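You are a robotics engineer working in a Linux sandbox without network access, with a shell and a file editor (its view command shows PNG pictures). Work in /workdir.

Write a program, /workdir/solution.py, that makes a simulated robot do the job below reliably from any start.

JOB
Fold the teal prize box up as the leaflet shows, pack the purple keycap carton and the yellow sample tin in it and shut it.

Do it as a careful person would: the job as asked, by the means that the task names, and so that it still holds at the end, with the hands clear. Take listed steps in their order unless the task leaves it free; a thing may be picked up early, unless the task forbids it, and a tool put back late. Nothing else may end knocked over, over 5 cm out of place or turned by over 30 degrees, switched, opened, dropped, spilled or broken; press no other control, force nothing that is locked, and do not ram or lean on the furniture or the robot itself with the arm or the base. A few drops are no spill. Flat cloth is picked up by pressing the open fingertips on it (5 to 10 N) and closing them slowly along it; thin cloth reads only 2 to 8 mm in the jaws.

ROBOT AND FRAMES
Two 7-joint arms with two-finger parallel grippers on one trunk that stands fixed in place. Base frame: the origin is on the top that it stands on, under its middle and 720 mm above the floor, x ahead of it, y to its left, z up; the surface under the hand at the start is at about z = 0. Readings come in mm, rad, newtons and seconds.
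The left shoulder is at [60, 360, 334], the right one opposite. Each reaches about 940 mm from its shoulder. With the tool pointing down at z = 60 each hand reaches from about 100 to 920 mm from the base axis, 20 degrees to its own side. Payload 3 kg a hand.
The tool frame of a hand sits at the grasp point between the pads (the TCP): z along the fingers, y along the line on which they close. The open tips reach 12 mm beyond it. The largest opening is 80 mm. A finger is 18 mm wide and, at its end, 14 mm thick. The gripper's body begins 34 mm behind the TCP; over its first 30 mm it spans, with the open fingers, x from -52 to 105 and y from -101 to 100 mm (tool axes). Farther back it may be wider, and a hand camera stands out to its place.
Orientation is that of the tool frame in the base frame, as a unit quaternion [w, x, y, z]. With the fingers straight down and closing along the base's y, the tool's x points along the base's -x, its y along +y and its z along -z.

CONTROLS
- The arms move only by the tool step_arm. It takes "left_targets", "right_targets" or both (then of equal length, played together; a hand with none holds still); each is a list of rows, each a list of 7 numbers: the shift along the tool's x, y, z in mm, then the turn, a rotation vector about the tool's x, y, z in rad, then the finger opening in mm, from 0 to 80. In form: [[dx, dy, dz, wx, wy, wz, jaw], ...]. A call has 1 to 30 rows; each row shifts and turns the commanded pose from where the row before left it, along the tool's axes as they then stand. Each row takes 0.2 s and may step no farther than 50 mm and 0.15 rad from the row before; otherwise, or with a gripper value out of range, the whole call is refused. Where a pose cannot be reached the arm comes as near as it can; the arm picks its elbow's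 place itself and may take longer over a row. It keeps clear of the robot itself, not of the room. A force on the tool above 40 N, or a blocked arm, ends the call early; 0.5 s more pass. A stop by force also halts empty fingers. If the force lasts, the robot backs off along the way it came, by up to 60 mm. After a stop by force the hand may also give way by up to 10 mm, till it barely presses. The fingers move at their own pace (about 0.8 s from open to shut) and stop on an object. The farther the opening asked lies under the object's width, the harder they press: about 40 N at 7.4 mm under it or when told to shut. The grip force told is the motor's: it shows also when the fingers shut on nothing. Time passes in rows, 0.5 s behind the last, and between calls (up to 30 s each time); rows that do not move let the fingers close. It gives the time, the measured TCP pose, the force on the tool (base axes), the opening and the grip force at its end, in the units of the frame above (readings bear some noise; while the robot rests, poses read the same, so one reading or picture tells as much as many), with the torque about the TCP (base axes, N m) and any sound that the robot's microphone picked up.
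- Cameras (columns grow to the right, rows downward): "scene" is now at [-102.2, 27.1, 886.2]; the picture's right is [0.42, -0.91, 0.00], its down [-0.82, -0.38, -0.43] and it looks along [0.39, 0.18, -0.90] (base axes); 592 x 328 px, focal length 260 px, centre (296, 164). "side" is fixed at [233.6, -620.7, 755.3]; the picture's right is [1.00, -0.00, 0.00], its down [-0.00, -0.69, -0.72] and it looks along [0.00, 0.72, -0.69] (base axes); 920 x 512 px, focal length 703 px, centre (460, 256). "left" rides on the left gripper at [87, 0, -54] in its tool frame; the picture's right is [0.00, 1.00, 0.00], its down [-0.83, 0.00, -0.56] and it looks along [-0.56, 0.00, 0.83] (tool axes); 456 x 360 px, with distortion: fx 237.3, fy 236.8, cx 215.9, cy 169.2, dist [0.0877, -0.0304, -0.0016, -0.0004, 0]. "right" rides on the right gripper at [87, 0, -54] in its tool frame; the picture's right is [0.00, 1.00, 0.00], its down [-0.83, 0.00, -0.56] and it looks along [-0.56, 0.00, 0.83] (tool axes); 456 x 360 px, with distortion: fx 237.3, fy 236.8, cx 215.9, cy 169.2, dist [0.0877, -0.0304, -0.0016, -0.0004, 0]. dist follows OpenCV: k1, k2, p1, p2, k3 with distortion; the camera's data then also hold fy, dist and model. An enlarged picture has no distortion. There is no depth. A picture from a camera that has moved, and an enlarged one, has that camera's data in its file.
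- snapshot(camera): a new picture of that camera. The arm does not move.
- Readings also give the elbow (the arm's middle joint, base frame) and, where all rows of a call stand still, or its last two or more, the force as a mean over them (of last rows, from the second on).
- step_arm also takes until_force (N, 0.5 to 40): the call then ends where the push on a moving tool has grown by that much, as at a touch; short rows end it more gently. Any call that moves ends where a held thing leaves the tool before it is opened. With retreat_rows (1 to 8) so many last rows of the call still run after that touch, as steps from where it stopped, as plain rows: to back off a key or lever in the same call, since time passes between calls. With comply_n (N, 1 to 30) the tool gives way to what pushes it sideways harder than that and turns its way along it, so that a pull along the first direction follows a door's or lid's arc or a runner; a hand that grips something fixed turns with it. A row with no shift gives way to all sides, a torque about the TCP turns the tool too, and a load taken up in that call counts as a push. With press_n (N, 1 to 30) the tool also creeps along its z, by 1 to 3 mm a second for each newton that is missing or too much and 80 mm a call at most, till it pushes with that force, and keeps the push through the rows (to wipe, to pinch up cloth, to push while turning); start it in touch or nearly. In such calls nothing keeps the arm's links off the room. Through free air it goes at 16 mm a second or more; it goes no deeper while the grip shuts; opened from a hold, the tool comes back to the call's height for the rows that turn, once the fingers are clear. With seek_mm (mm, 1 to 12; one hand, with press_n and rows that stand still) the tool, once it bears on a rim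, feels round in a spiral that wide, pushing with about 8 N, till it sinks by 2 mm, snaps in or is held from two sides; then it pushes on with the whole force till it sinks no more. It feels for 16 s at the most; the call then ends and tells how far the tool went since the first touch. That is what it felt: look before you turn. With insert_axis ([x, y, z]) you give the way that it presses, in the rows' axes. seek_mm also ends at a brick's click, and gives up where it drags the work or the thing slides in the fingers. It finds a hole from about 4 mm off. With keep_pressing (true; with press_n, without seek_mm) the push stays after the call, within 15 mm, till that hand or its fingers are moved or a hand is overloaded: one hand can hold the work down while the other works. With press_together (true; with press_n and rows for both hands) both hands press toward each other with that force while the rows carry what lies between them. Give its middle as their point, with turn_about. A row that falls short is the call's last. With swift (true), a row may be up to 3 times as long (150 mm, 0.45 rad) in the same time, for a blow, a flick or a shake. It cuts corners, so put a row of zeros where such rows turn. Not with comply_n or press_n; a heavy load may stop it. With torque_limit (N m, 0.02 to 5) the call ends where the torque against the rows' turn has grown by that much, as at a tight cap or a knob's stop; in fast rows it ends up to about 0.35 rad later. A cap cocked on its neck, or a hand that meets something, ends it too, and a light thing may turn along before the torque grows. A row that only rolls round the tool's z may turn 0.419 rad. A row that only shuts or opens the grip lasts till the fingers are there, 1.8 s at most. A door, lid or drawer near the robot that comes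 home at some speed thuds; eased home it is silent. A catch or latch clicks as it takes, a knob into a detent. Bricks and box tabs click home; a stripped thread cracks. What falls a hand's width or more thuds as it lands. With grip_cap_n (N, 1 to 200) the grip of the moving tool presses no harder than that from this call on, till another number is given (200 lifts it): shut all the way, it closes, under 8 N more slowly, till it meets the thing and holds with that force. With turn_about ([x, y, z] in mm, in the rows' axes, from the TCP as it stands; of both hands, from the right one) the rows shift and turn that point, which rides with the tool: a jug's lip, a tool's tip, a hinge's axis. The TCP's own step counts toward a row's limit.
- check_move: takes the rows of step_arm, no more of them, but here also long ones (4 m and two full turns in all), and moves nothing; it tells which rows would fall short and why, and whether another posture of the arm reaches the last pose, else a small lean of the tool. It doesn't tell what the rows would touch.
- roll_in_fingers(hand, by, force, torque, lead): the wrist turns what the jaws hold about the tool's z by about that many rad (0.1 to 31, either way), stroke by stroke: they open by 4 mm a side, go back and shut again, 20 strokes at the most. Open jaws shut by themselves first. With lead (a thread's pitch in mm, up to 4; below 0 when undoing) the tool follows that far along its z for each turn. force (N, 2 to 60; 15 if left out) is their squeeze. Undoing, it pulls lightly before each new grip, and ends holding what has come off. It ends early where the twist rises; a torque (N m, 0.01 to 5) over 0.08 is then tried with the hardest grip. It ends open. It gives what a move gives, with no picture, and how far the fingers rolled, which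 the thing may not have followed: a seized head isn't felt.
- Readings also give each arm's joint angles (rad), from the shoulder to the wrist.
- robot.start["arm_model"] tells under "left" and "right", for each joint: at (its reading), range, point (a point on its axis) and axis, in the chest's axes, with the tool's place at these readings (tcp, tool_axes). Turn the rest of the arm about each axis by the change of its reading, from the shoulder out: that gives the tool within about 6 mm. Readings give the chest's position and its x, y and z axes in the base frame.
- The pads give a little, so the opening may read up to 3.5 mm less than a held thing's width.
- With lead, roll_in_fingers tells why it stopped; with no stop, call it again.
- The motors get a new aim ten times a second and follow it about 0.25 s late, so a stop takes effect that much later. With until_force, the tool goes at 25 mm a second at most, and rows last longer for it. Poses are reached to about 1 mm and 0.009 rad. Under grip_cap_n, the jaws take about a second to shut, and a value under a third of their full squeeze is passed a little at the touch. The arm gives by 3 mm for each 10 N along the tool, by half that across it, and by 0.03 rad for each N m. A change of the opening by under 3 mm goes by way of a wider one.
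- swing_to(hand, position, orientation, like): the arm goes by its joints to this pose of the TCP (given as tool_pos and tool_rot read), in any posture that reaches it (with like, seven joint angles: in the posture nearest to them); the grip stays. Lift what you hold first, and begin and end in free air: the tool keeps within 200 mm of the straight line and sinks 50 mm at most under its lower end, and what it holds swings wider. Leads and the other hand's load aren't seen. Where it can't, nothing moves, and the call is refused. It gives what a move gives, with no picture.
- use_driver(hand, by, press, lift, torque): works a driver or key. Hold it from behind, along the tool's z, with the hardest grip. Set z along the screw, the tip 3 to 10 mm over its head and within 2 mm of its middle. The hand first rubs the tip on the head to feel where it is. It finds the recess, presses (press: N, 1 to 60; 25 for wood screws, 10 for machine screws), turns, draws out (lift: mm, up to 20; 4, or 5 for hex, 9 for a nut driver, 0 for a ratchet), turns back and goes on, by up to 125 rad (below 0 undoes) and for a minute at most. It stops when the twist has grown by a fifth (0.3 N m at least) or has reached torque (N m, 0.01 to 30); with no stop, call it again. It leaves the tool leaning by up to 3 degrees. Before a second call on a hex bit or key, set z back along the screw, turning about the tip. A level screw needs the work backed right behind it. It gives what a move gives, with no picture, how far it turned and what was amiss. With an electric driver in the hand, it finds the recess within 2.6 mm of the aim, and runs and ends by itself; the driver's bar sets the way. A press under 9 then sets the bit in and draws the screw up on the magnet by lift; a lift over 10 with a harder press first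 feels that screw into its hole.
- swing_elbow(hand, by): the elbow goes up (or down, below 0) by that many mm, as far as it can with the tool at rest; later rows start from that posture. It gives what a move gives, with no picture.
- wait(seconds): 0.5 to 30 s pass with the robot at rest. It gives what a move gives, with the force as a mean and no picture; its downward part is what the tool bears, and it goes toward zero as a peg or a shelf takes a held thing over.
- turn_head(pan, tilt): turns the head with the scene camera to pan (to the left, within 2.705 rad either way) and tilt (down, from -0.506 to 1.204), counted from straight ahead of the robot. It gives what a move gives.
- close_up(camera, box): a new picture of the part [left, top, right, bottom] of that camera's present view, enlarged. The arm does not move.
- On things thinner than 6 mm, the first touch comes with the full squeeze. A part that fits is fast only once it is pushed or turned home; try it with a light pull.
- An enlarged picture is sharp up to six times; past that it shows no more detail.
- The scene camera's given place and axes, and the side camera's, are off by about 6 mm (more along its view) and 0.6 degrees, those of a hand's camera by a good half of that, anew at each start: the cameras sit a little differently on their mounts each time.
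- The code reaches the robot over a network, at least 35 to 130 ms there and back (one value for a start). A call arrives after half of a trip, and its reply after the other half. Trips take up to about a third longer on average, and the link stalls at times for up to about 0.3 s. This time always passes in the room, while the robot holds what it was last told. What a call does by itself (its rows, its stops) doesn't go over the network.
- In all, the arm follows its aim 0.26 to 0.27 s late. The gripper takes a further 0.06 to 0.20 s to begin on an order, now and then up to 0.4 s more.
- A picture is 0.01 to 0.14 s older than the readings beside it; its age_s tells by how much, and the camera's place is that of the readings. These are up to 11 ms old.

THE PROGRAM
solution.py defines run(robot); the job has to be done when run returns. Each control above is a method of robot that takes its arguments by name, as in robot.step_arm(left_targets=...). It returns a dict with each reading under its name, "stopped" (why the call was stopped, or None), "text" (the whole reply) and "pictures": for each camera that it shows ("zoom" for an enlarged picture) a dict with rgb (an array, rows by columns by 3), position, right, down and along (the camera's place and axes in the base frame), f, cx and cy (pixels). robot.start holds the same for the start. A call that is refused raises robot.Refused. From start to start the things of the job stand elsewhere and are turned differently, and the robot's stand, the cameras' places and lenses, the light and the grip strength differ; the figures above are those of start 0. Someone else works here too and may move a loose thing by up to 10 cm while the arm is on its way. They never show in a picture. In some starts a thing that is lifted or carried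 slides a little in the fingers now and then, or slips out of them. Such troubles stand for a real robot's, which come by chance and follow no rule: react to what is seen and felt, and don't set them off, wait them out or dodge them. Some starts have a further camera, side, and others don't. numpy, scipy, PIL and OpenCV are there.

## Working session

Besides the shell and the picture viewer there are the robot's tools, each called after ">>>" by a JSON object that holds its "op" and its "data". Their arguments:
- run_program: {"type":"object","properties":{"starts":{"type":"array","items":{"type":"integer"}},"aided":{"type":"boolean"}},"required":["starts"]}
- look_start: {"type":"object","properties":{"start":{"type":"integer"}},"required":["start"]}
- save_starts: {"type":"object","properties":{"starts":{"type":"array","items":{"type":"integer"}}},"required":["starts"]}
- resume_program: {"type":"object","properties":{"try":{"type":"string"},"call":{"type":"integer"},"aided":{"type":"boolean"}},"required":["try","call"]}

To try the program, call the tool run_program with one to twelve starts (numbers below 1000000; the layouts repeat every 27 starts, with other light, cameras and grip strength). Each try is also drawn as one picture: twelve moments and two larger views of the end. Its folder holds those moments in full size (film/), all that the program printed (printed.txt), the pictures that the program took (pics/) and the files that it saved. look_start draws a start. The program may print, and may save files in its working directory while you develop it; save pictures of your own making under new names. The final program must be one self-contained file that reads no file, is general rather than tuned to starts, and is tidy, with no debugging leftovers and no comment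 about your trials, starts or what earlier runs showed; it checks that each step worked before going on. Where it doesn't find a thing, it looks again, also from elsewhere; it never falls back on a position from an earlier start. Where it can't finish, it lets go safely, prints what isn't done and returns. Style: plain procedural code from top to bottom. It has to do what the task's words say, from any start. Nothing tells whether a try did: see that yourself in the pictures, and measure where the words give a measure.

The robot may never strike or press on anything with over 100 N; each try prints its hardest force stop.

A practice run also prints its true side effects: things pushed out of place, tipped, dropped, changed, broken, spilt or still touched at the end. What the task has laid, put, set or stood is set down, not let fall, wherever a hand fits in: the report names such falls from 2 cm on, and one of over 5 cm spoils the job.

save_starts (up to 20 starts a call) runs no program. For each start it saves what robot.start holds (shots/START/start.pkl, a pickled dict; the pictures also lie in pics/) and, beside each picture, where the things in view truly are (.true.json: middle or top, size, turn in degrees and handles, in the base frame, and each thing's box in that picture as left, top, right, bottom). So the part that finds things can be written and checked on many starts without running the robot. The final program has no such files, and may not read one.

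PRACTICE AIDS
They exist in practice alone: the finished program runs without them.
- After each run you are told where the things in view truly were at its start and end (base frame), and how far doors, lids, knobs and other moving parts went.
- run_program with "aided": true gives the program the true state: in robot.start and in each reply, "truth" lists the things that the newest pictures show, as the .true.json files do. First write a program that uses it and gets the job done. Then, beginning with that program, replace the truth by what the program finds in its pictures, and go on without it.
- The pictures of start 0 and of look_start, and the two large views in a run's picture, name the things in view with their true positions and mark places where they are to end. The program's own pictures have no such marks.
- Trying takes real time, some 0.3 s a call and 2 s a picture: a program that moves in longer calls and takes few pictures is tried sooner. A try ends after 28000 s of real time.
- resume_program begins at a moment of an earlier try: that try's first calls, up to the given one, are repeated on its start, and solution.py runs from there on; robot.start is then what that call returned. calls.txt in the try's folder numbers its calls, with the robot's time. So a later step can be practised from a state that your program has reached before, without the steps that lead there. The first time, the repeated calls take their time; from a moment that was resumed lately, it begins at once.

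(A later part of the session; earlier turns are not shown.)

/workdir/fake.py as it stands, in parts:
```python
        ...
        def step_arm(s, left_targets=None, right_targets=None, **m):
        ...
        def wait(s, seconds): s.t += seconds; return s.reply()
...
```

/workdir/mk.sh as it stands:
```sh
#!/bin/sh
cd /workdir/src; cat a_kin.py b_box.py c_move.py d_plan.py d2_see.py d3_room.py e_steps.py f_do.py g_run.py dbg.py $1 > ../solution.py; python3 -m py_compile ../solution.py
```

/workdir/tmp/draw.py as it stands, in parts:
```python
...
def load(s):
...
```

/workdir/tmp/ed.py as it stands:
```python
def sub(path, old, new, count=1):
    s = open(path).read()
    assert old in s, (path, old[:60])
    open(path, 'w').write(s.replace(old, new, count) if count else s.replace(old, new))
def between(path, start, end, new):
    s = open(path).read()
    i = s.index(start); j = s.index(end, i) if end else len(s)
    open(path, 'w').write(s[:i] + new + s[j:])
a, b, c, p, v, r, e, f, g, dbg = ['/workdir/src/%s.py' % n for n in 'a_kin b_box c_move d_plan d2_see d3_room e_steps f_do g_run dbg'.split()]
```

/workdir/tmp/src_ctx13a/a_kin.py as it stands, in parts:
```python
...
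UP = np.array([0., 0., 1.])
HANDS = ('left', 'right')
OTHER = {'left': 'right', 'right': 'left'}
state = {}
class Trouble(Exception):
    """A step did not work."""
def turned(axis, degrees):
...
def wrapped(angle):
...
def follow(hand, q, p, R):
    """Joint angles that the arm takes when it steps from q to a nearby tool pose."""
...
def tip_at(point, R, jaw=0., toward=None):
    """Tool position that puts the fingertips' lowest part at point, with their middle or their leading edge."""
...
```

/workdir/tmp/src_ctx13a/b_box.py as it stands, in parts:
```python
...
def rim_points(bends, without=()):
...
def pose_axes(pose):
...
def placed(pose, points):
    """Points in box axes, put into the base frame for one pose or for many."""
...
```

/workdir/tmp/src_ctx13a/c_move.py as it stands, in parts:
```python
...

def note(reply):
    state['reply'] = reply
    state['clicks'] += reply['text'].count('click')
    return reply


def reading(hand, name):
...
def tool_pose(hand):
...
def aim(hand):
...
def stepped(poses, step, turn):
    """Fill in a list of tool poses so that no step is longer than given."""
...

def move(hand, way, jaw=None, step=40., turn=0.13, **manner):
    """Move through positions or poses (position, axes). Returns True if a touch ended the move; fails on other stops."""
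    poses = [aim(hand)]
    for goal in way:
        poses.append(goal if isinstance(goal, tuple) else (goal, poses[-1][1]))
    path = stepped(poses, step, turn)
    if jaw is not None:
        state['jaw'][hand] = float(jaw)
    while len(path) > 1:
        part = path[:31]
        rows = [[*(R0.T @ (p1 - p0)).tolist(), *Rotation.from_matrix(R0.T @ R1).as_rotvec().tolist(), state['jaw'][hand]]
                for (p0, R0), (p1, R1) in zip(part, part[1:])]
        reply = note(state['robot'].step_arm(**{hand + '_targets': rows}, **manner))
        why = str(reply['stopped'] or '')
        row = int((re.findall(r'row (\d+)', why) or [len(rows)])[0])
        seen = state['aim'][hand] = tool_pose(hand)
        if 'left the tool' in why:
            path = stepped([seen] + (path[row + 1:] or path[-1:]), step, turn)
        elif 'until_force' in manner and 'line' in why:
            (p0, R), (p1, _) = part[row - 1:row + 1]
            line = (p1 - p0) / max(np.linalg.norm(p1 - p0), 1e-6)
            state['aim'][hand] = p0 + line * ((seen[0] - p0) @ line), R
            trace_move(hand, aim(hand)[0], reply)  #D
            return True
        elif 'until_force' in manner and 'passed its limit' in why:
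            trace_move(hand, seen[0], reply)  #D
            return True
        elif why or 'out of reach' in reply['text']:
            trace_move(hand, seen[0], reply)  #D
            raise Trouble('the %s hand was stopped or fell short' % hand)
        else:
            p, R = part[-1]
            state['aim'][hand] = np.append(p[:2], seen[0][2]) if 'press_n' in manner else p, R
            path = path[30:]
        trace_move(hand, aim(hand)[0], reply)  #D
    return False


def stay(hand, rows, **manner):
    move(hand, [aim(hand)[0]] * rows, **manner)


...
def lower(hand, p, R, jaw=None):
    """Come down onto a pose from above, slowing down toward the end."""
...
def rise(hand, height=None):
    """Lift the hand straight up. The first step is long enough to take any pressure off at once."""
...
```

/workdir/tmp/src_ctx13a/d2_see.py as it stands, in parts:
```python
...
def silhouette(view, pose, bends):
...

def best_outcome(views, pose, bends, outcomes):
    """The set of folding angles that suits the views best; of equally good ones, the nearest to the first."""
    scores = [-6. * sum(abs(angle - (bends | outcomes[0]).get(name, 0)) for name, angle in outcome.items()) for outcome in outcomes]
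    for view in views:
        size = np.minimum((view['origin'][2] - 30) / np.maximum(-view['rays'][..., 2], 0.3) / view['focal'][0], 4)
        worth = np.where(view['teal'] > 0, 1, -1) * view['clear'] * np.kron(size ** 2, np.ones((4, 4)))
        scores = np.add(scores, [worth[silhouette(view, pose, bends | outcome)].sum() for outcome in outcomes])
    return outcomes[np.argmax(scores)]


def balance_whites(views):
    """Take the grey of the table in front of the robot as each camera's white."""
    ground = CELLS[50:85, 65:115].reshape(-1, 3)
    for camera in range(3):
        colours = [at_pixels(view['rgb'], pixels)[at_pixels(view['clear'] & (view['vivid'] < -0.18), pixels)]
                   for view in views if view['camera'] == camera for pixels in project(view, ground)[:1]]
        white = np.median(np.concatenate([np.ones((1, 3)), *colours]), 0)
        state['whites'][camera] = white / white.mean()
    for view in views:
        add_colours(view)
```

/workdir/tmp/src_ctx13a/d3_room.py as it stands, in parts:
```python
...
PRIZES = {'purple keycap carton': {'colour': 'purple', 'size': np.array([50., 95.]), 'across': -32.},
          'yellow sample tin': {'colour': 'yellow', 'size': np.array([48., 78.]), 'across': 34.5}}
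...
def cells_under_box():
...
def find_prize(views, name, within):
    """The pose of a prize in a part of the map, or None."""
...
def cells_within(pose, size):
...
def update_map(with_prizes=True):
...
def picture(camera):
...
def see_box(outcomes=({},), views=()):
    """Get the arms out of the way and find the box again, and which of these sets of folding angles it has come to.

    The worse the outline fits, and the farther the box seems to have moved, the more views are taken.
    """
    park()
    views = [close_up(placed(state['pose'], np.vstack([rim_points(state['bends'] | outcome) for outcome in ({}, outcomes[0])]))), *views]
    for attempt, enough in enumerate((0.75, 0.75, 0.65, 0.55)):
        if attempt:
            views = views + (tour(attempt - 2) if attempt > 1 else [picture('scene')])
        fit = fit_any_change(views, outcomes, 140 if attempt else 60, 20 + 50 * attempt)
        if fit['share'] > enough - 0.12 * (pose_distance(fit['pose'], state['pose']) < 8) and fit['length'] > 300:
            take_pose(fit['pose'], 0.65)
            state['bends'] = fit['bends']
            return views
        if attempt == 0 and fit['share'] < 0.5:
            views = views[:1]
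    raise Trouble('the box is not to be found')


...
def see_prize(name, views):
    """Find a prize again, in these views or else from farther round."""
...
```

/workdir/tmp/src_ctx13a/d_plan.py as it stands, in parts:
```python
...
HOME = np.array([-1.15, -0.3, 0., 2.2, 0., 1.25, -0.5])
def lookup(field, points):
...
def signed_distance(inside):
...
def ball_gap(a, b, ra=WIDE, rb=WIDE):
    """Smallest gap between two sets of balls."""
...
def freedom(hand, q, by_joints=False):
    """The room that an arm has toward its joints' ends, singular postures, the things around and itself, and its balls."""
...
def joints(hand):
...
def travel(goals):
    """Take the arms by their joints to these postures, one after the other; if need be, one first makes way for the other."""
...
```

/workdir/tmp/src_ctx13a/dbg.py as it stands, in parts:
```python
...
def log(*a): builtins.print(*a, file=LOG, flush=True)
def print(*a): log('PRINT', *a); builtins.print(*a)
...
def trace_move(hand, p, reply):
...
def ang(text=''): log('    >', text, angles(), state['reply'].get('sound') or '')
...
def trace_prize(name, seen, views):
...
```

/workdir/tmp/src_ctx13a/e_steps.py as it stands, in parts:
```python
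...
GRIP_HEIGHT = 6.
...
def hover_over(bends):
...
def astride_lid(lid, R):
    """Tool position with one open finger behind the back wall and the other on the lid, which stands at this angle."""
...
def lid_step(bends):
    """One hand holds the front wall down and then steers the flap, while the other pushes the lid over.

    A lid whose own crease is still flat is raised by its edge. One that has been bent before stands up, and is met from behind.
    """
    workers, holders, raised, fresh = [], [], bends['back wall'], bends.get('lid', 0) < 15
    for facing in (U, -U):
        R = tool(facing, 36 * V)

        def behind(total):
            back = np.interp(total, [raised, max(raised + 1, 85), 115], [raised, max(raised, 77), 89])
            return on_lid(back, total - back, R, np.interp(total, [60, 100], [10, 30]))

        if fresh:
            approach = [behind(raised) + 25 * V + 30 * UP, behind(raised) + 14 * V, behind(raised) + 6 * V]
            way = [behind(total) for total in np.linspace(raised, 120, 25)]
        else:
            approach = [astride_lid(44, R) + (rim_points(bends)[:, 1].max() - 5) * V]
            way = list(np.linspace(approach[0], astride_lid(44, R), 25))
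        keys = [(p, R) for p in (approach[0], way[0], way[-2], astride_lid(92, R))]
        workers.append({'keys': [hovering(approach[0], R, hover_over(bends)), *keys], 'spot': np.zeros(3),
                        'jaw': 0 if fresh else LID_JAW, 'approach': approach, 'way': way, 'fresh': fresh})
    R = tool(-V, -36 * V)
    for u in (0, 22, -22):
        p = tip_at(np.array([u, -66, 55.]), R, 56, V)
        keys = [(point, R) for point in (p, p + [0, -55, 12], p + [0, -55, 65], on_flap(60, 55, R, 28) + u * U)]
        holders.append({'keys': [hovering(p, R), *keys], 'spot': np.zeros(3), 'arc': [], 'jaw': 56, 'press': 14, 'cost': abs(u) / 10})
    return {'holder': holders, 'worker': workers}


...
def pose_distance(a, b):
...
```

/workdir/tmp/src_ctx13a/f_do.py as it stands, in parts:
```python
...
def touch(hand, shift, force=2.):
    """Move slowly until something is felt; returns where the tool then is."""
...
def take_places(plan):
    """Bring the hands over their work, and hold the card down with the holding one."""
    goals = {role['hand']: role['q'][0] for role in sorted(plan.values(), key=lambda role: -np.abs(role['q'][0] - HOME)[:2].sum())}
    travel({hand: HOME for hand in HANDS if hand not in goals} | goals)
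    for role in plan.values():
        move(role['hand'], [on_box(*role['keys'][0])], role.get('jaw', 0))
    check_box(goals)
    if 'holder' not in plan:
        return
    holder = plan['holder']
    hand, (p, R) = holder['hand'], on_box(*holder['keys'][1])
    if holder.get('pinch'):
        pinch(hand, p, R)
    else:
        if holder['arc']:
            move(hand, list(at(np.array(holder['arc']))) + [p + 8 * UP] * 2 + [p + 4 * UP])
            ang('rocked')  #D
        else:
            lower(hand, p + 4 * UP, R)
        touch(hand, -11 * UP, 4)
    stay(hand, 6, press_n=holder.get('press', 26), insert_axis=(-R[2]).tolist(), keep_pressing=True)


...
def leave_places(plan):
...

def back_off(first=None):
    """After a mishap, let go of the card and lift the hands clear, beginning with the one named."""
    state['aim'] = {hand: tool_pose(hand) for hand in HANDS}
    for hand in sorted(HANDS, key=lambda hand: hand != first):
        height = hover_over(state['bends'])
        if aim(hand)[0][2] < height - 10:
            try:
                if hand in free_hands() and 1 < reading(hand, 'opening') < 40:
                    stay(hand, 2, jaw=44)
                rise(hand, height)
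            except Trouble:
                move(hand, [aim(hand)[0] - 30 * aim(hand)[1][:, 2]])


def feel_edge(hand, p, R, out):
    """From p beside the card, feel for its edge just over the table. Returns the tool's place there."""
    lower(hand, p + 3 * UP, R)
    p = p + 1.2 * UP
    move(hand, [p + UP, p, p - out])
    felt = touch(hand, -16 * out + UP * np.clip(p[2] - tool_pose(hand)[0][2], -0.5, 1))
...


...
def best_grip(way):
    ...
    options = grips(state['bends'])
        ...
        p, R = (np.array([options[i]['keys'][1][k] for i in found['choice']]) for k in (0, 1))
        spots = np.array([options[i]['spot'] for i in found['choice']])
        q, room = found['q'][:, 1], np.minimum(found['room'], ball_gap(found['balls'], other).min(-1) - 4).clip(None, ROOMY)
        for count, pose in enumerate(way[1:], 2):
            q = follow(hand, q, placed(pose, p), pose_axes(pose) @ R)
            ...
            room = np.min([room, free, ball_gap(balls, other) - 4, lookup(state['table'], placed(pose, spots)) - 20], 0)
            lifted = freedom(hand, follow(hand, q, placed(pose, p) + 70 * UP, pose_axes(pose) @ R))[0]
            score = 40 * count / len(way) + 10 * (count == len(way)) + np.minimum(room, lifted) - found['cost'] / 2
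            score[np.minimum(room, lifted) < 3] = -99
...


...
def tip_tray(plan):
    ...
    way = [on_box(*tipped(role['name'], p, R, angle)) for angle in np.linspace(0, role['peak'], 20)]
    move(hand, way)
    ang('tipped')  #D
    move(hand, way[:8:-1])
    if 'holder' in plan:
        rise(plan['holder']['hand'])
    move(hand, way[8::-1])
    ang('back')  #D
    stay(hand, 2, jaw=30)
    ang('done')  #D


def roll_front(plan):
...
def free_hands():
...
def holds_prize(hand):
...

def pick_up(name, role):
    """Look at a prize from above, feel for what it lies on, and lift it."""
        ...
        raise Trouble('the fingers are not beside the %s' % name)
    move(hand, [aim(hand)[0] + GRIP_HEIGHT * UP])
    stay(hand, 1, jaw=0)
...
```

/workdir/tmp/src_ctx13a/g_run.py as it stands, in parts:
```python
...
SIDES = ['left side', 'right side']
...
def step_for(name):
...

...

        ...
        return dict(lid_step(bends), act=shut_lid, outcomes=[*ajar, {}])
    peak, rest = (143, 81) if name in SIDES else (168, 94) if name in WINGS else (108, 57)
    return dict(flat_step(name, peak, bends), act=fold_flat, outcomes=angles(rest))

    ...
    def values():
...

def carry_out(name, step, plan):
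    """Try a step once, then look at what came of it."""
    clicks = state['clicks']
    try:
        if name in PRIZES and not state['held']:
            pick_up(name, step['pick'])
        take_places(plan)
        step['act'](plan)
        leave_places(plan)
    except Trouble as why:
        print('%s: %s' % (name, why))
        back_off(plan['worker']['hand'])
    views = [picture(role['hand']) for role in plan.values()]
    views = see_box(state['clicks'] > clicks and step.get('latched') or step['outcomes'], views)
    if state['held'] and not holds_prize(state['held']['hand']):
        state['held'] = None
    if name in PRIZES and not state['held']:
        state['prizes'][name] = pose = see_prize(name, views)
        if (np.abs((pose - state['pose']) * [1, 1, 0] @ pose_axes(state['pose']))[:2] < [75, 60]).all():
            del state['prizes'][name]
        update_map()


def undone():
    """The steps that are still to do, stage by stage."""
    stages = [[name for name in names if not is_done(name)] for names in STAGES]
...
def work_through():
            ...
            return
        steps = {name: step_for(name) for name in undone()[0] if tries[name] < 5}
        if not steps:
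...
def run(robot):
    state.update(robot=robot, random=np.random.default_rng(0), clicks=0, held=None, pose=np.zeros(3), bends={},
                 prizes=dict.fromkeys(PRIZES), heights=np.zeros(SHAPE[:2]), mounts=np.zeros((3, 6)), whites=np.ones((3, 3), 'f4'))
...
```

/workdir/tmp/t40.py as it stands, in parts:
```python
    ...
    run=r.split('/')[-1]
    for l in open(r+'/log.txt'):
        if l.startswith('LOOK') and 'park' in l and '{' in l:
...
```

```bash
cd /workdir; for f in runs/07[0-7]*/log.txt; do grep -H -n -B2 -A1 "passed its limit\|on the tool passed" $f | cut -c1-210; done | sed 's#runs/##; s#/log.txt##' | head -70
```

```text
074_start0-619-  t994 r [90.  40.5 45.5] e [0.5 0.5 0. ] F [-0.4 -0.  -0.4] j 2.4  
074_start0-620-    > pinched BW=26 FW=90 IW=92 LBE=84 LFE=90 LS=90 L=-1 RBE=84 RFE=90 RS=90 WT=87 @[[219, 164, 2], -60, 0] 
074_start0:621:  t999 r [-66.6  72.5  46.4] e [0. 0. 0.] F [ 0.5  0.4 -0.7] j 2.4 STOP row 21 (right hand): the force on the tool passed its limit 
074_start0-622-PRINT sliding the box: the right hand was stopped or fell short
--
074_start0-867-  t1296 r [-89.9  39.7  47.1] e [-0.4 -0.3  1.6] F [ 0.3 -0.8  0.5] j 2.2  
074_start0-868-    > pinched BW=11 FW=90 IW=96 LBE=84 LFE=90 LS=90 L=-2 RBE=83 RFE=90 RS=91 WT=83 @[[133, 171, 2], -132, 0] 
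074_start0:869:  t1298 r [-56.2  32.7  49.8] e [0. 0. 0.] F [0.5 3.5 1. ] j 2.2 STOP row 6 (right hand): the force on the tool passed its limit  
074_start0-870-PRINT sliding the box: the right hand was stopped or fell short
--
074_start0-886-  t1327 r [-89.9  40.1  45.4] e [-0.4  0.1 -0.1] F [-0.4  0.2 -0.7] j 2.8  
074_start0-887-    > pinched BW=13 FW=90 IW=97 LBE=84 LFE=90 LS=90 L=-2 RBE=84 RFE=90 RS=91 WT=82 @[[103, 165, 2], -142, 0] 
074_start0:888:  t1328 r [-77.6  34.2  47.3] e [0. 0. 0.] F [ 1.1  0.4 -0.5] j 2.8 STOP row 4 (right hand): the force on the tool passed its limit  
074_start0-889-PRINT sliding the box: the right hand was stopped or fell short
074_start9-83-    > rest LS=2 RS=17 @[[267, -210, 2], 134, 0] 
074_start9-84-  t157 l [150.6  -0.6  20.9] e [ 0.6 -0.6 -0.1] F [ 0.3  0.6 -0.6] j 0.1  
074_start9:85:  t162 l [83.1  0.3 44.2] e [0. 0. 0.] F [1.6 0.3 1.2] j 0.1 STOP row 23 (right hand): the force on the tool passed its limit 
074_start9-86-PRINT right side: the left hand was stopped or fell short
076_start34-432-  t808 r [ 60.3 -56.1  24. ] e [ 0.3 -0.6 -0.2] F [-0.5 -2.1  0.4] j 44.4  
076_start34-433-  t809 r [ 61.  -65.6  25.2] e [ 1.  -1.1  1. ] F [ 2.8 -2.6 -1.1] j 26.9  
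076_start34:434:  t811 r [ 60.6 -73.1  26.2] e [0. 0. 0.] F [-0.1 -3.2 -0.9] j 8.9 STOP row 6 (left hand): the force on the tool passed its limit a 
076_start34-435-PRINT inner wall: the right hand was stopped or fell short
077_start57-685-  t1190 l [-0.2 66.2 91.5] e [-0.2 -0.3  0.2] F [-0.9 -0.1  1.5] j 56.4  
077_start57-686-    > lid 46 BW=90 FW=90 IW=90 LBE=90 LFE=90 LLW=97 LS=89 L=45 LF=58 RBE=90 RFE=90 RLW=95 RS=90 WT=89 @[[361, 179, 2], -10, 0] 
077_start57:687:  t1190 r [ -0.  -79.7  69.9] e [0. 0. 0.] F [-0.   0.2  0.1] j 55.7 STOP row 2 (right hand): the force on the tool passed its limit  
077_start57-688-PRINT lid: the right hand was stopped or fell short
--
077_start57-710-  t1233 r [  1.  -81.   68.7] e [ 1.  -0.9  0. ] F [-2.8 -2.  15.6] j 55.5  
077_start57-711-  t1235 l [  2.1 176.6 100.5] e [2.1 4.4 5.5] F [-0.1 12.2 19.4] j 55.9  
077_start57:712:  t1237 l [  2.5 168.8 105.2] e [0. 0. 0.] F [0.6 1.  2.7] j 55.9 STOP row 6 (left hand): the force on the tool passed its limit a 
077_start57-713-PRINT lid: the left hand was stopped or fell short
077_start58-718-  t1248 l [-189.6  137.5   45.4] e [-0.7  0.6  0.2] F [ 0.5  0.9 -0.3] j 69.4  
077_start58-719-  t1250 l [-189.5  137.3   25.2] e [-0.6  0.4  0. ] F [-0.8  0.1 -0.2] j 69.4  
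077_start58:720:  t1254 l [-188.6  136.9   12.4] e [0. 0. 0.] F [-0.4  0.3  0.7] j 69.4 STOP row 19 (left hand): the force on the tool passed its limit  
077_start58-721-  t1255 l [-189.   136.7   18.7] e [-0.4 -0.2  0.3] F [ 0.2  0.2 -0.5] j 69.4  
077_start64-478-  t853 r [  58.9 -153.8   89.9] e [-1.1 -0.   0.2] F [-0.5  0.7  0. ] j 58.4  
077_start64-479-  t854 r [  59.1 -146.2   84.7] e [-0.9  0.3 -0.2] F [ 0.5 -0.8  0.4] j 58.4  
077_start64:480:  t860 r [ 60.2 -71.7  66.3] e [0. 0. 0.] F [-0.5 -1.   0.7] j 76.8 STOP row 26 (right hand): the force on the tool passed its limit 
077_start64-481-PRINT inner wall: the right hand was stopped or fell short
--
077_start64-554-    > pressed FW=66 IW=100 LBE=71 LFE=87 LLW=1 LS=87 RBE=82 RFE=89 RS=92 WT=16 @[[321, -118, 1], 69, 0] 
077_start64-555-  t979 r [-58.6 -72.2  22.9] e [ 1.4  0.3 -0.2] F [-15.  -12.3  26. ] j 32.7  
077_start64:556:  t982 r [-58.9 -71.4  22.6] e [0. 0. 0.] F [-2.6 -3.1  2.7] j 32.7 STOP row 12 (right hand): the force on the tool passed its limit 
077_start64-557-PRINT inner wall: the right hand was stopped or fell short
--
077_start64-588-  t1042 r [-59.8 -76.4  31.6] e [0.2 2.1 7.4] F [-7.5  6.6 23.9] j 57.6  
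077_start64-589-    > rolled FW=60 IW=89 LBE=71 LFE=84 LLW=1 LS=81 RBE=82 RFE=88 RLW=1 RS=90 WT=19 @[[322, -120, 1], 69, 0] 
077_start64:590:  t1043 r [-59.4 -66.8  26.9] e [0. 0. 0.] F [-2.  -1.4  0.9] j 44.0 STOP row 3 (right hand): the force on the tool passed its limit  
077_start64-591-PRINT inner wall: the right hand was stopped or fell short
--
077_start64-646-  t1143 r [  61.2 -127.3   62.5] e [ 1.2 -0.3  6.6] F [-4.8 -2.2 20.8] j 57.1  
077_start64-647-  t1144 r [  61.3 -124.5   61.7] e [ 1.3 -4.8 10.6] F [ -6.3 -16.3  32.6] j 54.5  
077_start64:648:  t1145 r [  62.  -124.4   63.6] e [0. 0. 0.] F [ 3.  -0.   6.3] j 55.1 STOP row 2 (right hand): the force on the tool passed its limit  
077_start64-649-PRINT inner wall: the right hand was stopped or fell short
077_start66-276-  t528 l [89.6 47.7 47.6] e [ 0.1 -0.3  0.6] F [-3.  -0.5  0. ] j 2.4  
077_start66-277-    > pinched LBE=85 LFE=-1 LS=80 RBE=84 RFE=83 RS=90 WT=1 @[[339, -178, 2], 20, 0] 
077_start66:278:  t532 l [ 96.2  -8.6 131.3] e [0. 0. 0.] F [-0.5  3.9  3.2] j 2.9 STOP row 18 (left hand): the force on the tool passed its limit  
077_start66-279-PRINT front wall: the left hand was stopped or fell short
```

```bash
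cd /workdir; for f in runs/07[0-7]*/log.txt; do grep -H -n -B1 -A1 "left the tool" $f | cut -c1-190; done | sed 's#runs/##; s#/log.txt##' | head -60; grep -h -B3 -A22 "passed its limit at 40 N" runs/077_start57/full.txt | cut -c1-200 | head -50
```

```text
071_start0-23-    > open press FW=90 IW=113 LBE=83 LFE=91 LS=87 RBE=24 RFE=90 RS=90 WT=43 @[[280, 283, 1], -10, 0] 
071_start0:24:  t843 r [-60.3 -67.2  26.5] e [0. 0. 0.] F [0.2 2.2 1.8] j 20.1 STOP row 4 (right hand): the held thing left the tool; the comma 
071_start0-25-  t844 r [-60. -67.  26.] e [-0. -0.  0.] F [ 0.  -0.2 12. ] j 20.0  
--
071_start0-40-    > open press FW=91 IW=83 LBE=83 LFE=90 LS=89 RBE=24 RFE=91 RS=90 WT=82 @[[280, 285, 1], -11, 0] 
071_start0:41:  t859 r [-60.6 -65.1  23.9] e [0. 0. 0.] F [-0.2 -0.5  3.2] j 22.8 STOP row 4 (right hand): the held thing left the tool; the comma 
071_start0-42-  t861 r [-60.3 -65.2  23.1] e [-0.3  1.8  0. ] F [-0.2  0.1 12.6] j 19.9  
--
071_start0-57-    > open press FW=91 IW=86 LBE=83 LFE=92 LS=89 RBE=24 RFE=92 RS=90 WT=80 @[[280, 286, 1], -11, 0] 
071_start0:58:  t876 r [-60.8 -64.8  24. ] e [0. 0. 0.] F [1.6 1.5 1.7] j 20.1 STOP row 4 (right hand): the held thing left the tool; the comma 
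071_start0-59-  t876 r [-60.4 -65.2  23.2] e [-0.4  1.8  0. ] F [ 1.   2.5 12.1] j 20.1  
074_start9-279-    > peak BW=-5 FW=1 LBE=84 LFE=84 LLW=1 LS=77 L=4 RBE=-1 RFE=144 RLW=1 RS=67 @[[264, -159, 4], 179, 1] 
074_start9:280:  t516 l [ 60.5 -51.8  47.7] e [0. 0. 0.] F [-0.8  1.1 -0.8] j 5.3 STOP row 7 (left hand): the held thing left the tool; the comman 
074_start9-281-  t518 l [ 54.7 -74.3  48.3] e [0.7 1.5 0.6] F [-0.1 -1.1 -0.7] j 4.6  
--
074_start9-333-    > peak FW=-5 IW=3 LBE=84 LFE=84 LLW=1 LS=83 L=0 RBE=143 RFE=84 RLW=1 RS=67 WT=1 @[[300, -120, 4], 150, 1] 
074_start9:334:  t608 l [59.9 54.1 46.9] e [0. 0. 0.] F [-1.1 -1.5 -0.9] j 5.5 STOP row 7 (left hand): the held thing left the tool; the comman 
074_start9-335-  t610 l [53.9 75.8 47.1] e [-0.1 -0.  -0.6] F [0.2 0.1 0. ] j 5.4  
075_start20-414-  t775 l [ 60.6 -56.6  23.9] e [ 0.6 -1.1 -0.3] F [ 1.1 -2.5 -0.7] j 42.3  
075_start20:415:  t776 l [ 60.  -64.6  24.4] e [0. 0. 0.] F [1.1 2.2 1.5] j 26.2 STOP row 3 (left hand): the held thing left the tool; the comman 
075_start20-416-  t778 l [ 59.9 -64.9  24.3] e [-0.1 -0.4  0.1] F [-0.4  3.2 -0.2] j 29.4  
076_start28-354-    > rolled FW=89 IW=109 LBE=84 LFE=89 LS=84 RBE=85 RFE=90 RS=90 WT=32 @[[299, 161, 1], -10, 0] 
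076_start28:355:  t688 r [-59.7 -57.   27. ] e [0. 0. 0.] F [-0.1  1.5  1.7] j 46.8 STOP row 3 (right hand): the held thing left the tool; the comma 
076_start28-356-  t690 r [-59.5 -56.3  26.7] e [ 0.5 -0.8  2.5] F [ 0.3 -5.4  8.9] j 45.4  
076_start47-429-    > pinched FW=90 IW=91 LBE=85 LFE=90 LS=90 RBE=84 RFE=90 RLW=1 RS=91 WT=88 @[[279, 181, 2], 150, 0] 
076_start47:430:  t776 l [-89.4  78.  129.3] e [0. 0. 0.] F [0.5 0.1 0.6] j 0.2 STOP row 19 (left hand): the held thing left the tool; the comma 
076_start47-431-  t778 l [-89.2 106.  124.6] e [ 0.3 -1.2 -0.1] F [-0.4  0.5  0.3] j 0.2  
077_start58-705-  t1231 r swing dq 0.01 e [-0.5 -0.5  0.6] 
077_start58:706:  t1232 r swing dq 0.95 e [111.4 139.9  29.2] stopped (right hand): the held thing left the tool; the commanded pose is now the measured one
077_start58-707-PRINT purple keycap carton: the right arm did not get to its place
077_start60-660-  t1155 l swing dq 0.00 e [ 0.1  0.2 -0.5] 
077_start60:661:  t1158 l swing dq 0.08 e [ 7.7 -0.4  0.5] stopped (left hand): the held thing left the tool; the commanded pose is now the measured one
077_start60-662-PRINT yellow sample tin: the left arm did not get to its place
chest axes: [[1.0, 0.0, 0.0], [0.0, 1.0, 0.0], [0.0, 0.0, 1.0]]
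head pan, tilt: [0.002, 1.201]
stops so far: 1, the hardest at 40 N
stopped in row 2 (right hand): the force on the tool passed its limit at 40 N (the readings are from after the stop); the commanded pose is now the measured one 

t: 1192.1
left_tool_pos: [373.5, 246.6, 239.1]
left_tool_rot: [-0.028, 0.084, 0.948, -0.306]
left_contact_force: [0.8, -0.1, 0.2]
left_wrist_torque: [-0.02, 0.0, 0.02]
left_opening: 55.9
left_grip_force: 0.0
left_joint angles: [2.044, 0.993, -2.07, 2.761, 1.274, 1.716, -0.962]
left_elbow: [14.1, 108.2, 537.9]
right_tool_pos: [346.3, 102.2, 70.3]
right_tool_rot: [0.237, -0.609, 0.73, 0.199]
right_contact_force: [0.4, -0.5, 0.9]
right_wrist_torque: [0.01, 0.02, 0.01]
right_opening: 55.6
right_grip_force: 0.0
right_joint angles: [0.188, 0.709, 0.799, 2.485, 0.271, -0.429, -0.948]
right_elbow: [291.7, -255.3, 536.9]
left joints allow a turn about the tool's z of: [2.793, -2.967]
chest position: [0.1, 0.1, 333.9]
chest axes: [[1.0, 0.0, 0.0], [0.0, 1.0, 0.0], [0.0, 0.0, 1.0]]
head pan, tilt: [0.002, 1.201]
```

```bash
cd /workdir; python3 - <<'E'
import json,glob,numpy as np
for s in (0,1,4,7):
    fs=glob.glob(f'shots/{s}/pics/*scene.true.json')+glob.glob(f'shots/{s}/pics/*side.true.json')
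    seen={}
    for f in fs:
        d=json.load(open(f)); d=d if isinstance(d,list) else d.get('things',d)
        for t in d:
            if 'teal prize box ' in t['name']: continue
            seen[t['name']]={k:v for k,v in t.items() if k not in('name','box')}
    print(s); [print('  ',k,v) for k,v in seen.items()]
E
cat src/b_box.py | sed -n 1,70p
```

```text
0
   teal prize box {'centre': [246.0, 215.0, 2.0], 'size': [179.0, 153.0, 3.0], 'yaw': 149.0, 'tilt': 0, 'foot_top_z': [0.0, 3.0]}
   purple keycap carton {'centre': [407.0, 18.0, 16.0], 'size': [50.0, 95.0, 17.0], 'yaw': 23.0, 'tilt': 0, 'foot_top_z': [7.0, 24.0]}
   yellow sample tin {'centre': [482.0, 50.0, 16.0], 'size': [48.0, 78.0, 17.0], 'yaw': 23.0, 'tilt': 0, 'foot_top_z': [7.0, 24.0]}
   prizes board {'centre': [448.0, 23.0, 4.0], 'size': [160.0, 160.0, 7.0], 'yaw': 23.0, 'tilt': 0, 'foot_top_z': [0.0, 7.0]}
   orange t-shirt {'centre': [361.0, -231.0, 28.0], 'corners': [[264.0, -155.0, 16.0], [254.0, -276.0, 19.0], [435.0, -304.0, 23.0], [465.0, -169.0, 12.0]], 'top_z': 94.0}
1
   teal prize box {'centre': [97.0, 168.0, 2.0], 'size': [179.0, 153.0, 3.0], 'yaw': -80.0, 'tilt': 0, 'foot_top_z': [0.0, 3.0]}
   purple keycap carton {'centre': [176.0, 603.0, 16.0], 'size': [50.0, 95.0, 17.0], 'yaw': 175.0, 'tilt': 0, 'foot_top_z': [7.0, 24.0]}
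   yellow sample tin {'centre': [94.0, 610.0, 16.0], 'size': [48.0, 78.0, 17.0], 'yaw': 175.0, 'tilt': 0, 'foot_top_z': [7.0, 24.0]}
   leaflet {'centre': [619.0, 151.0, 133.0], 'size': [420.0, 193.0, 265.0], 'yaw': -90.0, 'tilt': 0, 'foot_top_z': [0.0, 265.0]}
   prizes board {'centre': [137.0, 619.0, 4.0], 'size': [160.0, 160.0, 7.0], 'yaw': 175.0, 'tilt': 0, 'foot_top_z': [0.0, 7.0]}
   orange t-shirt {'centre': [358.0, 668.0, 28.0], 'corners': [[373.0, 546.0, 16.0], [465.0, 625.0, 19.0], [357.0, 772.0, 23.0], [241.0, 698.0, 12.0]], 'top_z': 94.0}
   teal t-shirt {'centre': [606.0, -289.0, 28.0], 'corners': [[607.0, -393.0, 23.0], [723.0, -318.0, 12.0], [591.0, -167.0, 16.0], [499.0, -245.0, 19.0]], 'top_z': 94.0}
4
   teal prize box {'centre': [71.0, -196.0, 2.0], 'size': [179.0, 153.0, 3.0], 'yaw': -91.0, 'tilt': 0, 'foot_top_z': [0.0, 3.0]}
   purple keycap carton {'centre': [84.0, 184.0, 16.0], 'size': [50.0, 95.0, 17.0], 'yaw': -145.0, 'tilt': 0, 'foot_top_z': [7.0, 24.0]}
   yellow sample tin {'centre': [17.0, 137.0, 16.0], 'size': [48.0, 78.0, 17.0], 'yaw': -145.0, 'tilt': 0, 'foot_top_z': [7.0, 24.0]}
   leaflet {'centre': [593.0, -145.0, 133.0], 'size': [420.0, 193.0, 265.0], 'yaw': -89.0, 'tilt': 0, 'foot_top_z': [0.0, 265.0]}
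   teal t-shirt {'centre': [556.0, -639.0, 28.0], 'corners': [[557.0, -743.0, 23.0], [673.0, -668.0, 12.0], [541.0, -517.0, 16.0], [449.0, -595.0, 19.0]], 'top_z': 94.0}
   orange t-shirt {'centre': [308.0, 318.0, 28.0], 'corners': [[323.0, 196.0, 16.0], [415.0, 275.0, 19.0], [307.0, 422.0, 23.0], [191.0, 348.0, 12.0]], 'top_z': 94.0}
   folded purple t-shirt {'centre': [314.0, -626.0, 10.0], 'size': [215.0, 244.0, 21.0], 'yaw': -91.0, 'tilt': 0, 'foot_top_z': [0.0, 21.0]}
7
   teal prize box {'centre': [152.0, -163.0, 2.0], 'size': [179.0, 153.0, 3.0], 'yaw': 162.0, 'tilt': 0, 'foot_top_z': [0.0, 3.0]}
   purple keycap carton {'centre': [37.0, 125.0, 16.0], 'size': [50.0, 95.0, 17.0], 'yaw': 113.0, 'tilt': 0, 'foot_top_z': [7.0, 24.0]}
   yellow sample tin {'centre': [5.0, 201.0, 16.0], 'size': [48.0, 78.0, 17.0], 'yaw': 113.0, 'tilt': 0, 'foot_top_z': [7.0, 24.0]}
   leaflet {'centre': [538.0, -280.0, 133.0], 'size': [420.0, 193.0, 265.0], 'yaw': -95.0, 'tilt': 0, 'foot_top_z': [0.0, 265.0]}
   teal t-shirt {'centre': [556.0, -689.0, 28.0], 'corners': [[557.0, -793.0, 23.0], [673.0, -718.0, 12.0], [542.0, -566.0, 16.0], [449.0, -645.0, 19.0]], 'top_z': 94.0}
   folded purple t-shirt {'centre': [314.0, -676.0, 10.0], 'size': [215.0, 244.0, 21.0], 'yaw': -91.0, 'tilt': 0, 'foot_top_z': [0.0, 21.0]}


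# ---------------------------------------------------------------- the box
# Box axes: u across, v toward the lid, from the middle of the floor. A pose is x, y and the direction of u.

def whole(half):
    return half + [(-u, v) for u, v in half[::-1]]


def panel(parent, outward, crease, outline):
    outline = np.array([(u, v, 0.) for u, v in outline])
    outward = np.array([*outward, 0.])
    rim = [np.linspace(a, b, int(np.linalg.norm(b - a) / 14) + 2)[:-1] for a, b in zip(outline, np.roll(outline, -1, 0))]
    along = np.cross(outward, UP)
    middle = ((outline @ along).max() + (outline @ along).min()) / 2
    return {'parent': parent, 'out': outward, 'axis': along, 'hinge': outward * crease + along * middle + 1.5 * UP,
            'reach': (outline @ outward).max() - crease, 'outline': outline + 1.5 * UP,
            'rim': np.concatenate(rim) + 1.5 * UP}


PANELS = {
    'floor': panel(None, (0, 1), 0, whole([(89.5, -76.5), (89.5, 76.5)])),
    'front wall': panel('floor', (0, -1), 76.5, whole([(89, -129.5), (89, -76.5)])),
    'wall top': panel('front wall', (0, -1), 129.5, whole([(86, -136.3), (86, -129.5)])),
    'inner wall': panel('wall top', (0, -1), 136.3, whole([(83, -185), (86, -136.3)])),
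    'back wall': panel('floor', (0, 1), 76.5, whole([(89, 76.5), (89, 129.6)])),
    'lid': panel('back wall', (0, 1), 129.6, whole([(85, 129.6), (85, 272.7)])),
    'lid flap': panel('lid', (0, 1), 272.7, whole([(80, 272.7), (68, 316)]))}
for sign, word in ((1, 'right'), (-1, 'left')):
    PANELS[word + ' side'] = panel('floor', (sign, 0), 89.5, [
        (sign * u, v) for u, v in ((89.5, -73), (142.5, -73), (142.5, 73), (89.5, 73))])
    PANELS[word + ' lid wing'] = panel('lid', (sign, 0), 85, [
        (sign * u, v) for u, v in ((85, 135), (100, 143), (117, 161), (128.5, 185), (128.5, 247), (85, 264))])
    for end, place in ((-1, ' front ear'), (1, ' back ear')):
        PANELS[word + place] = panel(word + ' side', (0, end), 73, [
            (sign * u, end * v) for u, v in ((92, 73), (139.5, 73), (139.5, 112), (130, 131.5), (92, 131.5))])
LOCKED = ['front wall', 'wall top', 'inner wall', 'left side', 'right side', 'left front ear', 'right front ear']


def panel_frames(bends):
    """For each panel, the turn and shift that take it from the flat sheet to its place under these folding angles."""
    frames = {'floor': (np.eye(3), np.zeros(3))}
    for name, part in PANELS.items():
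        if part['parent']:
            R, t = frames[part['parent']]
            F = turned(part['axis'], bends.get(name, 0.))
            frames[name] = R @ F, t + R @ (part['hinge'] - F @ part['hinge'])
    return frames


def rim_points(bends, without=()):
    return np.concatenate([PANELS[name]['rim'] @ R.T + t for name, (R, t) in panel_frames(bends).items()
                           if name not in without])


def pose_axes(pose):
    pose = np.asarray(pose)
    return spin(np.broadcast_to(np.eye(3), pose.shape[:-1] + (3, 3)), pose[..., 2], True)


def placed(pose, points):
    """Points in box axes, put into the base frame for one pose or for many."""
    pose = np.asarray(pose)
    moved = np.reshape(points, (-1, 3)) @ pose_axes(pose).swapaxes(-1, -2) + (pose * [1, 1, 0])[..., None, :]
    return moved.reshape(pose.shape[:-1] + np.shape(points))


def on_box(p, R):
    """A tool pose in box axes, put into the base frame."""
    return placed(state['pose'], p), pose_axes(state['pose']) @ R
```

```bash
cd /workdir; sed -n 1,25p src/a_kin.py; cat > tmp/ed1.py <<'E'
from ed import *
# 1 sides
sub(g, "(143, 81) if name in SIDES", "(157, 89) if name in SIDES")
# 2 move
between(c, "def move(hand, way", "def stay(", '''def move(hand, way, jaw=None, step=40., turn=0.13, **manner):
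    """Move through positions or poses (position, axes). Returns True if a touch ended the move.

    It goes on after one jolt and where the arm falls short by a hair. It fails on other stops.
    """
    poses = [aim(hand)]
    for goal in way:
        poses.append(goal if isinstance(goal, tuple) else (goal, poses[-1][1]))
    path, jolted = stepped(poses, step, turn), False
    if jaw is not None:
        state['jaw'][hand] = float(jaw)
    state['pressing'].pop(hand, None)
    while len(path) > 1:
        part = path[:31]
        rows = [[*(R0.T @ (p1 - p0)).tolist(), *Rotation.from_matrix(R0.T @ R1).as_rotvec().tolist(), state['jaw'][hand]]
                for (p0, R0), (p1, R1) in zip(part, part[1:])]
        reply = note(state['robot'].step_arm(**{hand + '_targets': rows}, **manner))
        why = str(reply['stopped'] or ''.join(re.findall('out of reach.*', reply['text'])))
        row = int((re.findall(r'row (\\d+)', why) or [len(rows)])[0])
        short = np.array(re.findall(r'short by ([\\d.]+) mm and ([\\d.]+) rad', why), float)
        seen = state['aim'][hand] = tool_pose(hand)
        rest = stepped([seen] + (path[row + 1:] or path[-1:]), step, turn)
        if why:  #D
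            trace_move(hand, seen[0], reply)  #D
        if not why:
            p, R = part[-1]
            state['aim'][hand] = np.append(p[:2], seen[0][2]) if 'press_n' in manner else p, R
            path = path[30:]
            trace_move(hand, aim(hand)[0], reply)  #D
        elif 'until_force' in manner and 'line' in why:
            (p0, R), (p1, _) = part[row - 1:row + 1]
            line = (p1 - p0) / max(np.linalg.norm(p1 - p0), 1e-6)
            state['aim'][hand] = p0 + line * ((seen[0] - p0) @ line), R
            return True
        elif 'until_force' in manner and 'passed its limit' in why and hand in why:
            return True
        elif 'left the tool' in why and (state['jaw'][hand] or np.linalg.norm(path[-1][0] - seen[0]) < 15):
            path = rest
        elif len(short) and (short < [3.5, 0.06]).all():
            path = rest if path[row + 1:] else []
        elif JOLT in why and not jolted:
            press_again()
            path, jolted = rest, True
        else:
            raise Trouble('the %s hand was stopped, fell short or lost its hold' % hand)
    return False


def keep_pressing(hand, force):
    """Press straight down with a hand, and leave it so while the other one works."""
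    stay(hand, 6, press_n=force, insert_axis=(-aim(hand)[1][2]).tolist(), keep_pressing=True)
    state['pressing'][hand] = force


def press_again():
    """A stop by force leaves both hands where they are and ends the pressing."""
    state['aim'] = {hand: tool_pose(hand) for hand in HANDS}
    for hand, force in list(state['pressing'].items()):
        keep_pressing(hand, force)


def pause(seconds):
    if note(state['robot'].wait(seconds=seconds))['stopped']:
        press_again()


''')
sub(c, "def note(reply):", "JOLT = 'limit at 40 N'\n\n\ndef note(reply):")
sub(f, "    stay(hand, 6, press_n=holder.get('press', 26), insert_axis=(-R[2]).tolist(), keep_pressing=True)", "    keep_pressing(hand, holder.get('press', 26))")
s=open(f).read()
import re
s=re.sub(r"note\(state\['robot'\]\.wait\(seconds=(\d+)\)\)", r"pause(\1)", s); open(f,'w').write(s)
sub(g, "clicks=0, held=None,", "clicks=0, held=None, pressing={},")
# 3 back off
between(f, "def back_off(", "def feel_edge(", '''def back_off(first=None):
    """After a mishap, let go of the card and lift the hands clear, beginning with the one named."""
    state['aim'], state['pressing'] = {hand: tool_pose(hand) for hand in HANDS}, {}
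    height = hover_over(state['bends'])
    for hand in sorted(HANDS, key=lambda hand: hand != first):
        with suppress(Trouble):
            if hand in free_hands() and 1 < reading(hand, 'opening') < 40:
                stay(hand, 2, jaw=44)
        try:
            if aim(hand)[0][2] < height - 10:
                rise(hand, height)
        except Trouble:
            with suppress(Trouble):
                move(hand, [aim(hand)[0] - 30 * aim(hand)[1][:, 2]])


''')
between(f, "    move(hand, way)\n    ang('tipped')", "    ang('back')  #D", '''    try:
        move(hand, way)
        ang('tipped')  #D
    finally:
        reached = np.argmin([np.linalg.norm(spot - aim(hand)[0]) for spot, axes in way])
        if reading(hand, 'opening') > 1.2:
            move(hand, way[reached:8:-1])
            if 'holder' in plan:
                rise(plan['holder']['hand'])
            move(hand, way[min(reached, 8)::-1])
''')
# 4 best_grip
sub(f, "        spots = np.array([options[i]['spot'] for i in found['choice']])\n", "        spots = np.array([options[i]['spot'] for i in found['choice']])\n        above = np.array([options[i]['keys'][0][0] for i in found['choice']])\n")
sub(f, "            lifted = freedom(hand, follow(hand, q, placed(pose, p) + 70 * UP, pose_axes(pose) @ R))[0]\n",
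 "            free, balls = freedom(hand, follow(hand, q, placed(pose, above), pose_axes(pose) @ R))\n            lifted = np.minimum(free, ball_gap(balls, other) - 4)\n")
# 5 evidence
between(v, "def best_outcome(", "def balance_whites(", '''def teal_areas(views, pose, shapes):
    """For each set of folding angles, the area of the box that the views show teal, less the area that they show otherwise."""
    areas = np.zeros(len(shapes))
    for view in views:
        size = np.minimum((view['origin'][2] - 30) / np.maximum(-view['rays'][..., 2], 0.3) / view['focal'][0], 4)
        worth = np.where(view['teal'] > 0, 1, -1) * view['clear'] * np.kron(size ** 2, np.ones((4, 4)))
        areas += [worth[silhouette(view, pose, bends)].sum() for bends in shapes]
    return areas


def best_outcome(views, pose, bends, outcomes):
    """The change of folding angles that suits the views best; of equally good ones, the nearest to the first."""
    surprise = [6. * sum(abs(angle - (bends | outcomes[0]).get(name, 0)) for name, angle in outcome.items()) for outcome in outcomes]
    return outcomes[np.argmax(teal_areas(views, pose, [bends | outcome for outcome in outcomes]) - surprise)]


def is_shown(views, fit):
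    """Whether the views tell the fitted folding angles from the former ones, if these differ much."""
    if max([abs(angle - state['bends'].get(name, 0)) for name, angle in fit['bends'].items()], default=0) < 12:
        return True
    former, fitted = teal_areas(views, fit['pose'], [state['bends'], fit['bends']])
    log('    proof %.0f' % (fitted - former))  #D
    return fitted - former > 300


''')
sub(r, "        if fit['share'] > enough - 0.12 * (pose_distance(fit['pose'], state['pose']) < 8) and fit['length'] > 300:\n",
 "        fits = fit['share'] > enough - 0.12 * (pose_distance(fit['pose'], state['pose']) < 8) and fit['length'] > 300\n        if fits and (attempt > 1 or is_shown(views, fit)):\n")
sub(r, "The worse the outline fits, and the farther the box seems to have moved, the more views are taken.", "The worse the outline fits, the farther the box seems to have moved, and the less of a fold is seen, the more views are taken.")
between(g, "def carry_out(", "def undone(", '''def carry_out(name, step, plan):
    """Try a step once, then look at what came of it."""
    clicks, outcomes = state['clicks'], [{}]
    try:
        if name in PRIZES and not state['held']:
            pick_up(name, step['pick'])
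        take_places(plan)
        outcomes = step['outcomes']
        step['act'](plan)
        leave_places(plan)
    except Trouble as why:
        print('%s: %s' % (name, why))
        back_off(plan['worker']['hand'])
    views = [picture(role['hand']) for role in plan.values()]
    views = see_box(state['clicks'] > clicks and step.get('latched') or outcomes, views)
    if state['held'] and not holds_prize(state['held']['hand']):
        state['held'] = None
    if name in PRIZES and not state['held']:
        state['prizes'] = {each: see_prize(each, views) for each in state['prizes']}
        if (np.abs((state['prizes'][name] - state['pose']) * [1, 1, 0] @ pose_axes(state['pose']))[:2] < [75, 60]).all():
            del state['prizes'][name]
        update_map()


''')
# 6 lid retry
sub(e, "approach = [astride_lid(44, R) + (rim_points(bends)[:, 1].max() - 5) * V]", "approach = [astride_lid(44, R) + 185 * V]")
# 7 prizes
between(f, "def pick_up(", "    move(hand, [aim(hand)[0] + GRIP_HEIGHT * UP])", '''def make_room(hand, name, pose, R):
    """Drag a prize a little way by its top, to where the fingers have most room beside it."""
    taken = (state['heights'] > 0) | cells_under_box() | ~state['table top']
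    for other in state['prizes'].keys() - {name}:
        taken |= cells_within(state['prizes'][other], PRIZES[other]['size'])
    shifts = np.array([turned(UP, angle) @ (26 * U) for angle in range(0, 360, 30)])
    around = placed(pose, np.array([(u, v, 0.) for u in (-32, 32) for v in (-45, -15, 15, 45)]))
    room = lookup(np.minimum(signed_distance(taken), state['stand']), around + shifts[:, None])
    top = tip_at(pose * [1, 1, 0] + 32 * UP, R)
    free = freedom(hand, follow(hand, np.tile(joints(hand), (len(shifts), 1)), top + shifts, R))[0]
    shift = shifts[np.argmax(np.minimum(room, 20).sum(1) + 8 * np.minimum(free, 0))]
    move(hand, [top + 20 * UP] * 5, 0)
    move(hand, [top], step=10)
    touch(hand, -22 * UP, 3)
    press = {'press_n': 8, 'insert_axis': (-R[2]).tolist()}
    stay(hand, 3, **press)
    move(hand, [aim(hand)[0] + shift] * 3, step=3, **press)
    ang('dragged')  #D


def pick_up(name, role):
    """Look at a prize from above, feel for what it lies on, and lift it."""
    hand, pose = role['hand'], state['prizes'][name]
    travel({OTHER[hand]: HOME, hand: role['q'][0]})
    (above, R), (p, _) = role['keys']
    views = []
    for higher in (0, 50):
        move(hand, [(placed(pose, above + higher * UP), pose_axes(pose) @ R)], role['jaw'])
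        views.append(picture(hand))
        seen = find_prize(views, name, cells_within(pose, (90, 90)))
        trace_prize(name, seen, views)  #D
        if seen is not None:
            break
    else:
        raise Trouble('the %s is not where it was' % name)
    seen[2] = pose[2] + wrapped(2 * (seen[2] - pose[2])) / 2
    if pose_distance(seen * [1, 1, 0.4], pose * [1, 1, 0.4]) > 30:
        raise Trouble('the %s has been moved' % name)
    p, R = placed(seen, p), pose_axes(seen) @ R
    lower(hand, p + 15 * UP, R)
    if touch(hand, -33 * UP, 3)[2] > p[2] - 1.5:
        move(hand, [p + 40 * UP])
        if name in state['crowded']:
            make_room(hand, name, seen, R)
        state['crowded'] ^= {name}
        raise Trouble('the fingers are not beside the %s' % name)
''')
sub(g, "held=None, pressing={},", "held=None, pressing={}, crowded=set(),")
E
PYTHONPATH=tmp python3 tmp/ed1.py
```

```text
import re
from collections import Counter

import cv2
import numpy as np
from scipy import ndimage, sparse
from scipy.sparse import csgraph
from scipy.spatial.transform import Rotation

# Lengths are in mm. Folding angles and leans are in degrees, all other angles in radians.

UP = np.array([0., 0., 1.])
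HANDS = ('left', 'right')
OTHER = {'left': 'right', 'right': 'left'}
state = {}


class Trouble(Exception):
    """A step did not work."""


def turned(axis, degrees):
    return Rotation.from_rotvec(np.radians(degrees) * np.asarray(axis, float)).as_matrix()
```

```bash
cd /workdir; cat > tmp/ed2.py <<'E'
from ed import *
sub(a, "from collections import Counter\n", "from collections import Counter\nfrom contextlib import suppress\n")
sub(g, "held=None, pressing={}, crowded=set(),", "held=None, pressing={},")
sub(f, """        if name in state['crowded']:
            make_room(hand, name, seen, R)
        state['crowded'] ^= {name}
""", """        make_room(hand, name, seen, R, views)
""")
sub(f, "def make_room(hand, name, pose, R):", "def make_room(hand, name, pose, R, views):")
sub(f, """        taken |= cells_within(state['prizes'][other], PRIZES[other]['size'])
""", """        seen = find_prize(views, other, cells_within(pose, (260, 260)))
        taken |= cells_within(state['prizes'][other] if seen is None else seen, PRIZES[other]['size'])
""")
sub(g, """        state['prizes'] = {each: see_prize(each, views) for each in state['prizes']}
        if (np.abs((state['prizes'][name] - state['pose'])""", """        state['prizes'][name] = pose = see_prize(name, views)
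        if (np.abs((pose - state['pose'])""")
sub(g, "if tries[name] < 5}", "if tries[name] < 7}")
E
PYTHONPATH=tmp python3 tmp/ed2.py; ./mk.sh; python3 -c "import ast;ast.parse(open('solution.py').read())"; sed -n '/^def run/,$p' src/g_run.py; cat fk.sh; grep -n "class\|def " tmp/fake*.py 2>/dev/null | head -30
```

```text
def run(robot):
    state.update(robot=robot, random=np.random.default_rng(0), clicks=0, held=None, pressing={}, pose=np.zeros(3), bends={},
                 prizes=dict.fromkeys(PRIZES), heights=np.zeros(SHAPE[:2]), mounts=np.zeros((3, 6)), whites=np.ones((3, 3), 'f4'))
    note(robot.start)
    state['aim'] = {hand: tool_pose(hand) for hand in HANDS}
    state['jaw'] = dict.fromkeys(HANDS, 80.)
    state['passed'], state['refused'] = ({hand: [] for hand in HANDS} for _ in range(2))
    try:
        survey()
        work_through()
        print('The box is folded, packed and shut.')
    except Trouble as why:
        print('Not finished, since %s. Not done: %s.' % (why, ', '.join(sum(undone(), []))))
        try:
            give_up()
        except Trouble as why:
            print('The arms could not be put away, since %s.' % why)
#!/bin/sh
export OMP_NUM_THREADS=1 OPENBLAS_NUM_THREADS=1
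echo "$@" | tr ' ' '\n' | xargs -P2 -n1 python3 /workdir/fake.py 2>&1
```

```bash
cd /workdir; cat > tmp/ed3.py <<'E'
from ed import *
sub(g, "    except Trouble as why:\n        print('Not finished", "    except (Trouble, robot.Refused) as why:\n        print('Not finished")
sub(g, "        except Trouble as why:\n            print('The arms could", "        except (Trouble, robot.Refused) as why:\n            print('The arms could")
E
PYTHONPATH=tmp python3 tmp/ed3.py; ./mk.sh; time ./fk.sh 2 9 | tail -20 | cut -c1-200
```

```text
2 sim 946 calls 482 cpu 71: LS16 ~262 RS21 LFE22 RFE22 ~233 LBE22 RBE20 FW19 IW17 BW22 ~328 LF21 LLW21 ~137 RLW22 !arms-4 ~188 PKC22 (0, 0, 0) YST22 (0, 0, 0) ~315 L21 OK
9 sim 1163 calls 590 cpu 104: ~157 LS10 ~160 RS21 RBE19 ~126 LFE20 RFE19 LBE16 ~576 FW14 ~94 ~40 IW21 ~65 BW19 LLW19 ~115 LF19 ~151 ~307 RLW17 PKC15 (0, 0, 0) ~245 YST22 (0, 0, 0) ~588 L16 OK
real	1m45.541s
user	2m41.240s
sys	0m14.112s
```

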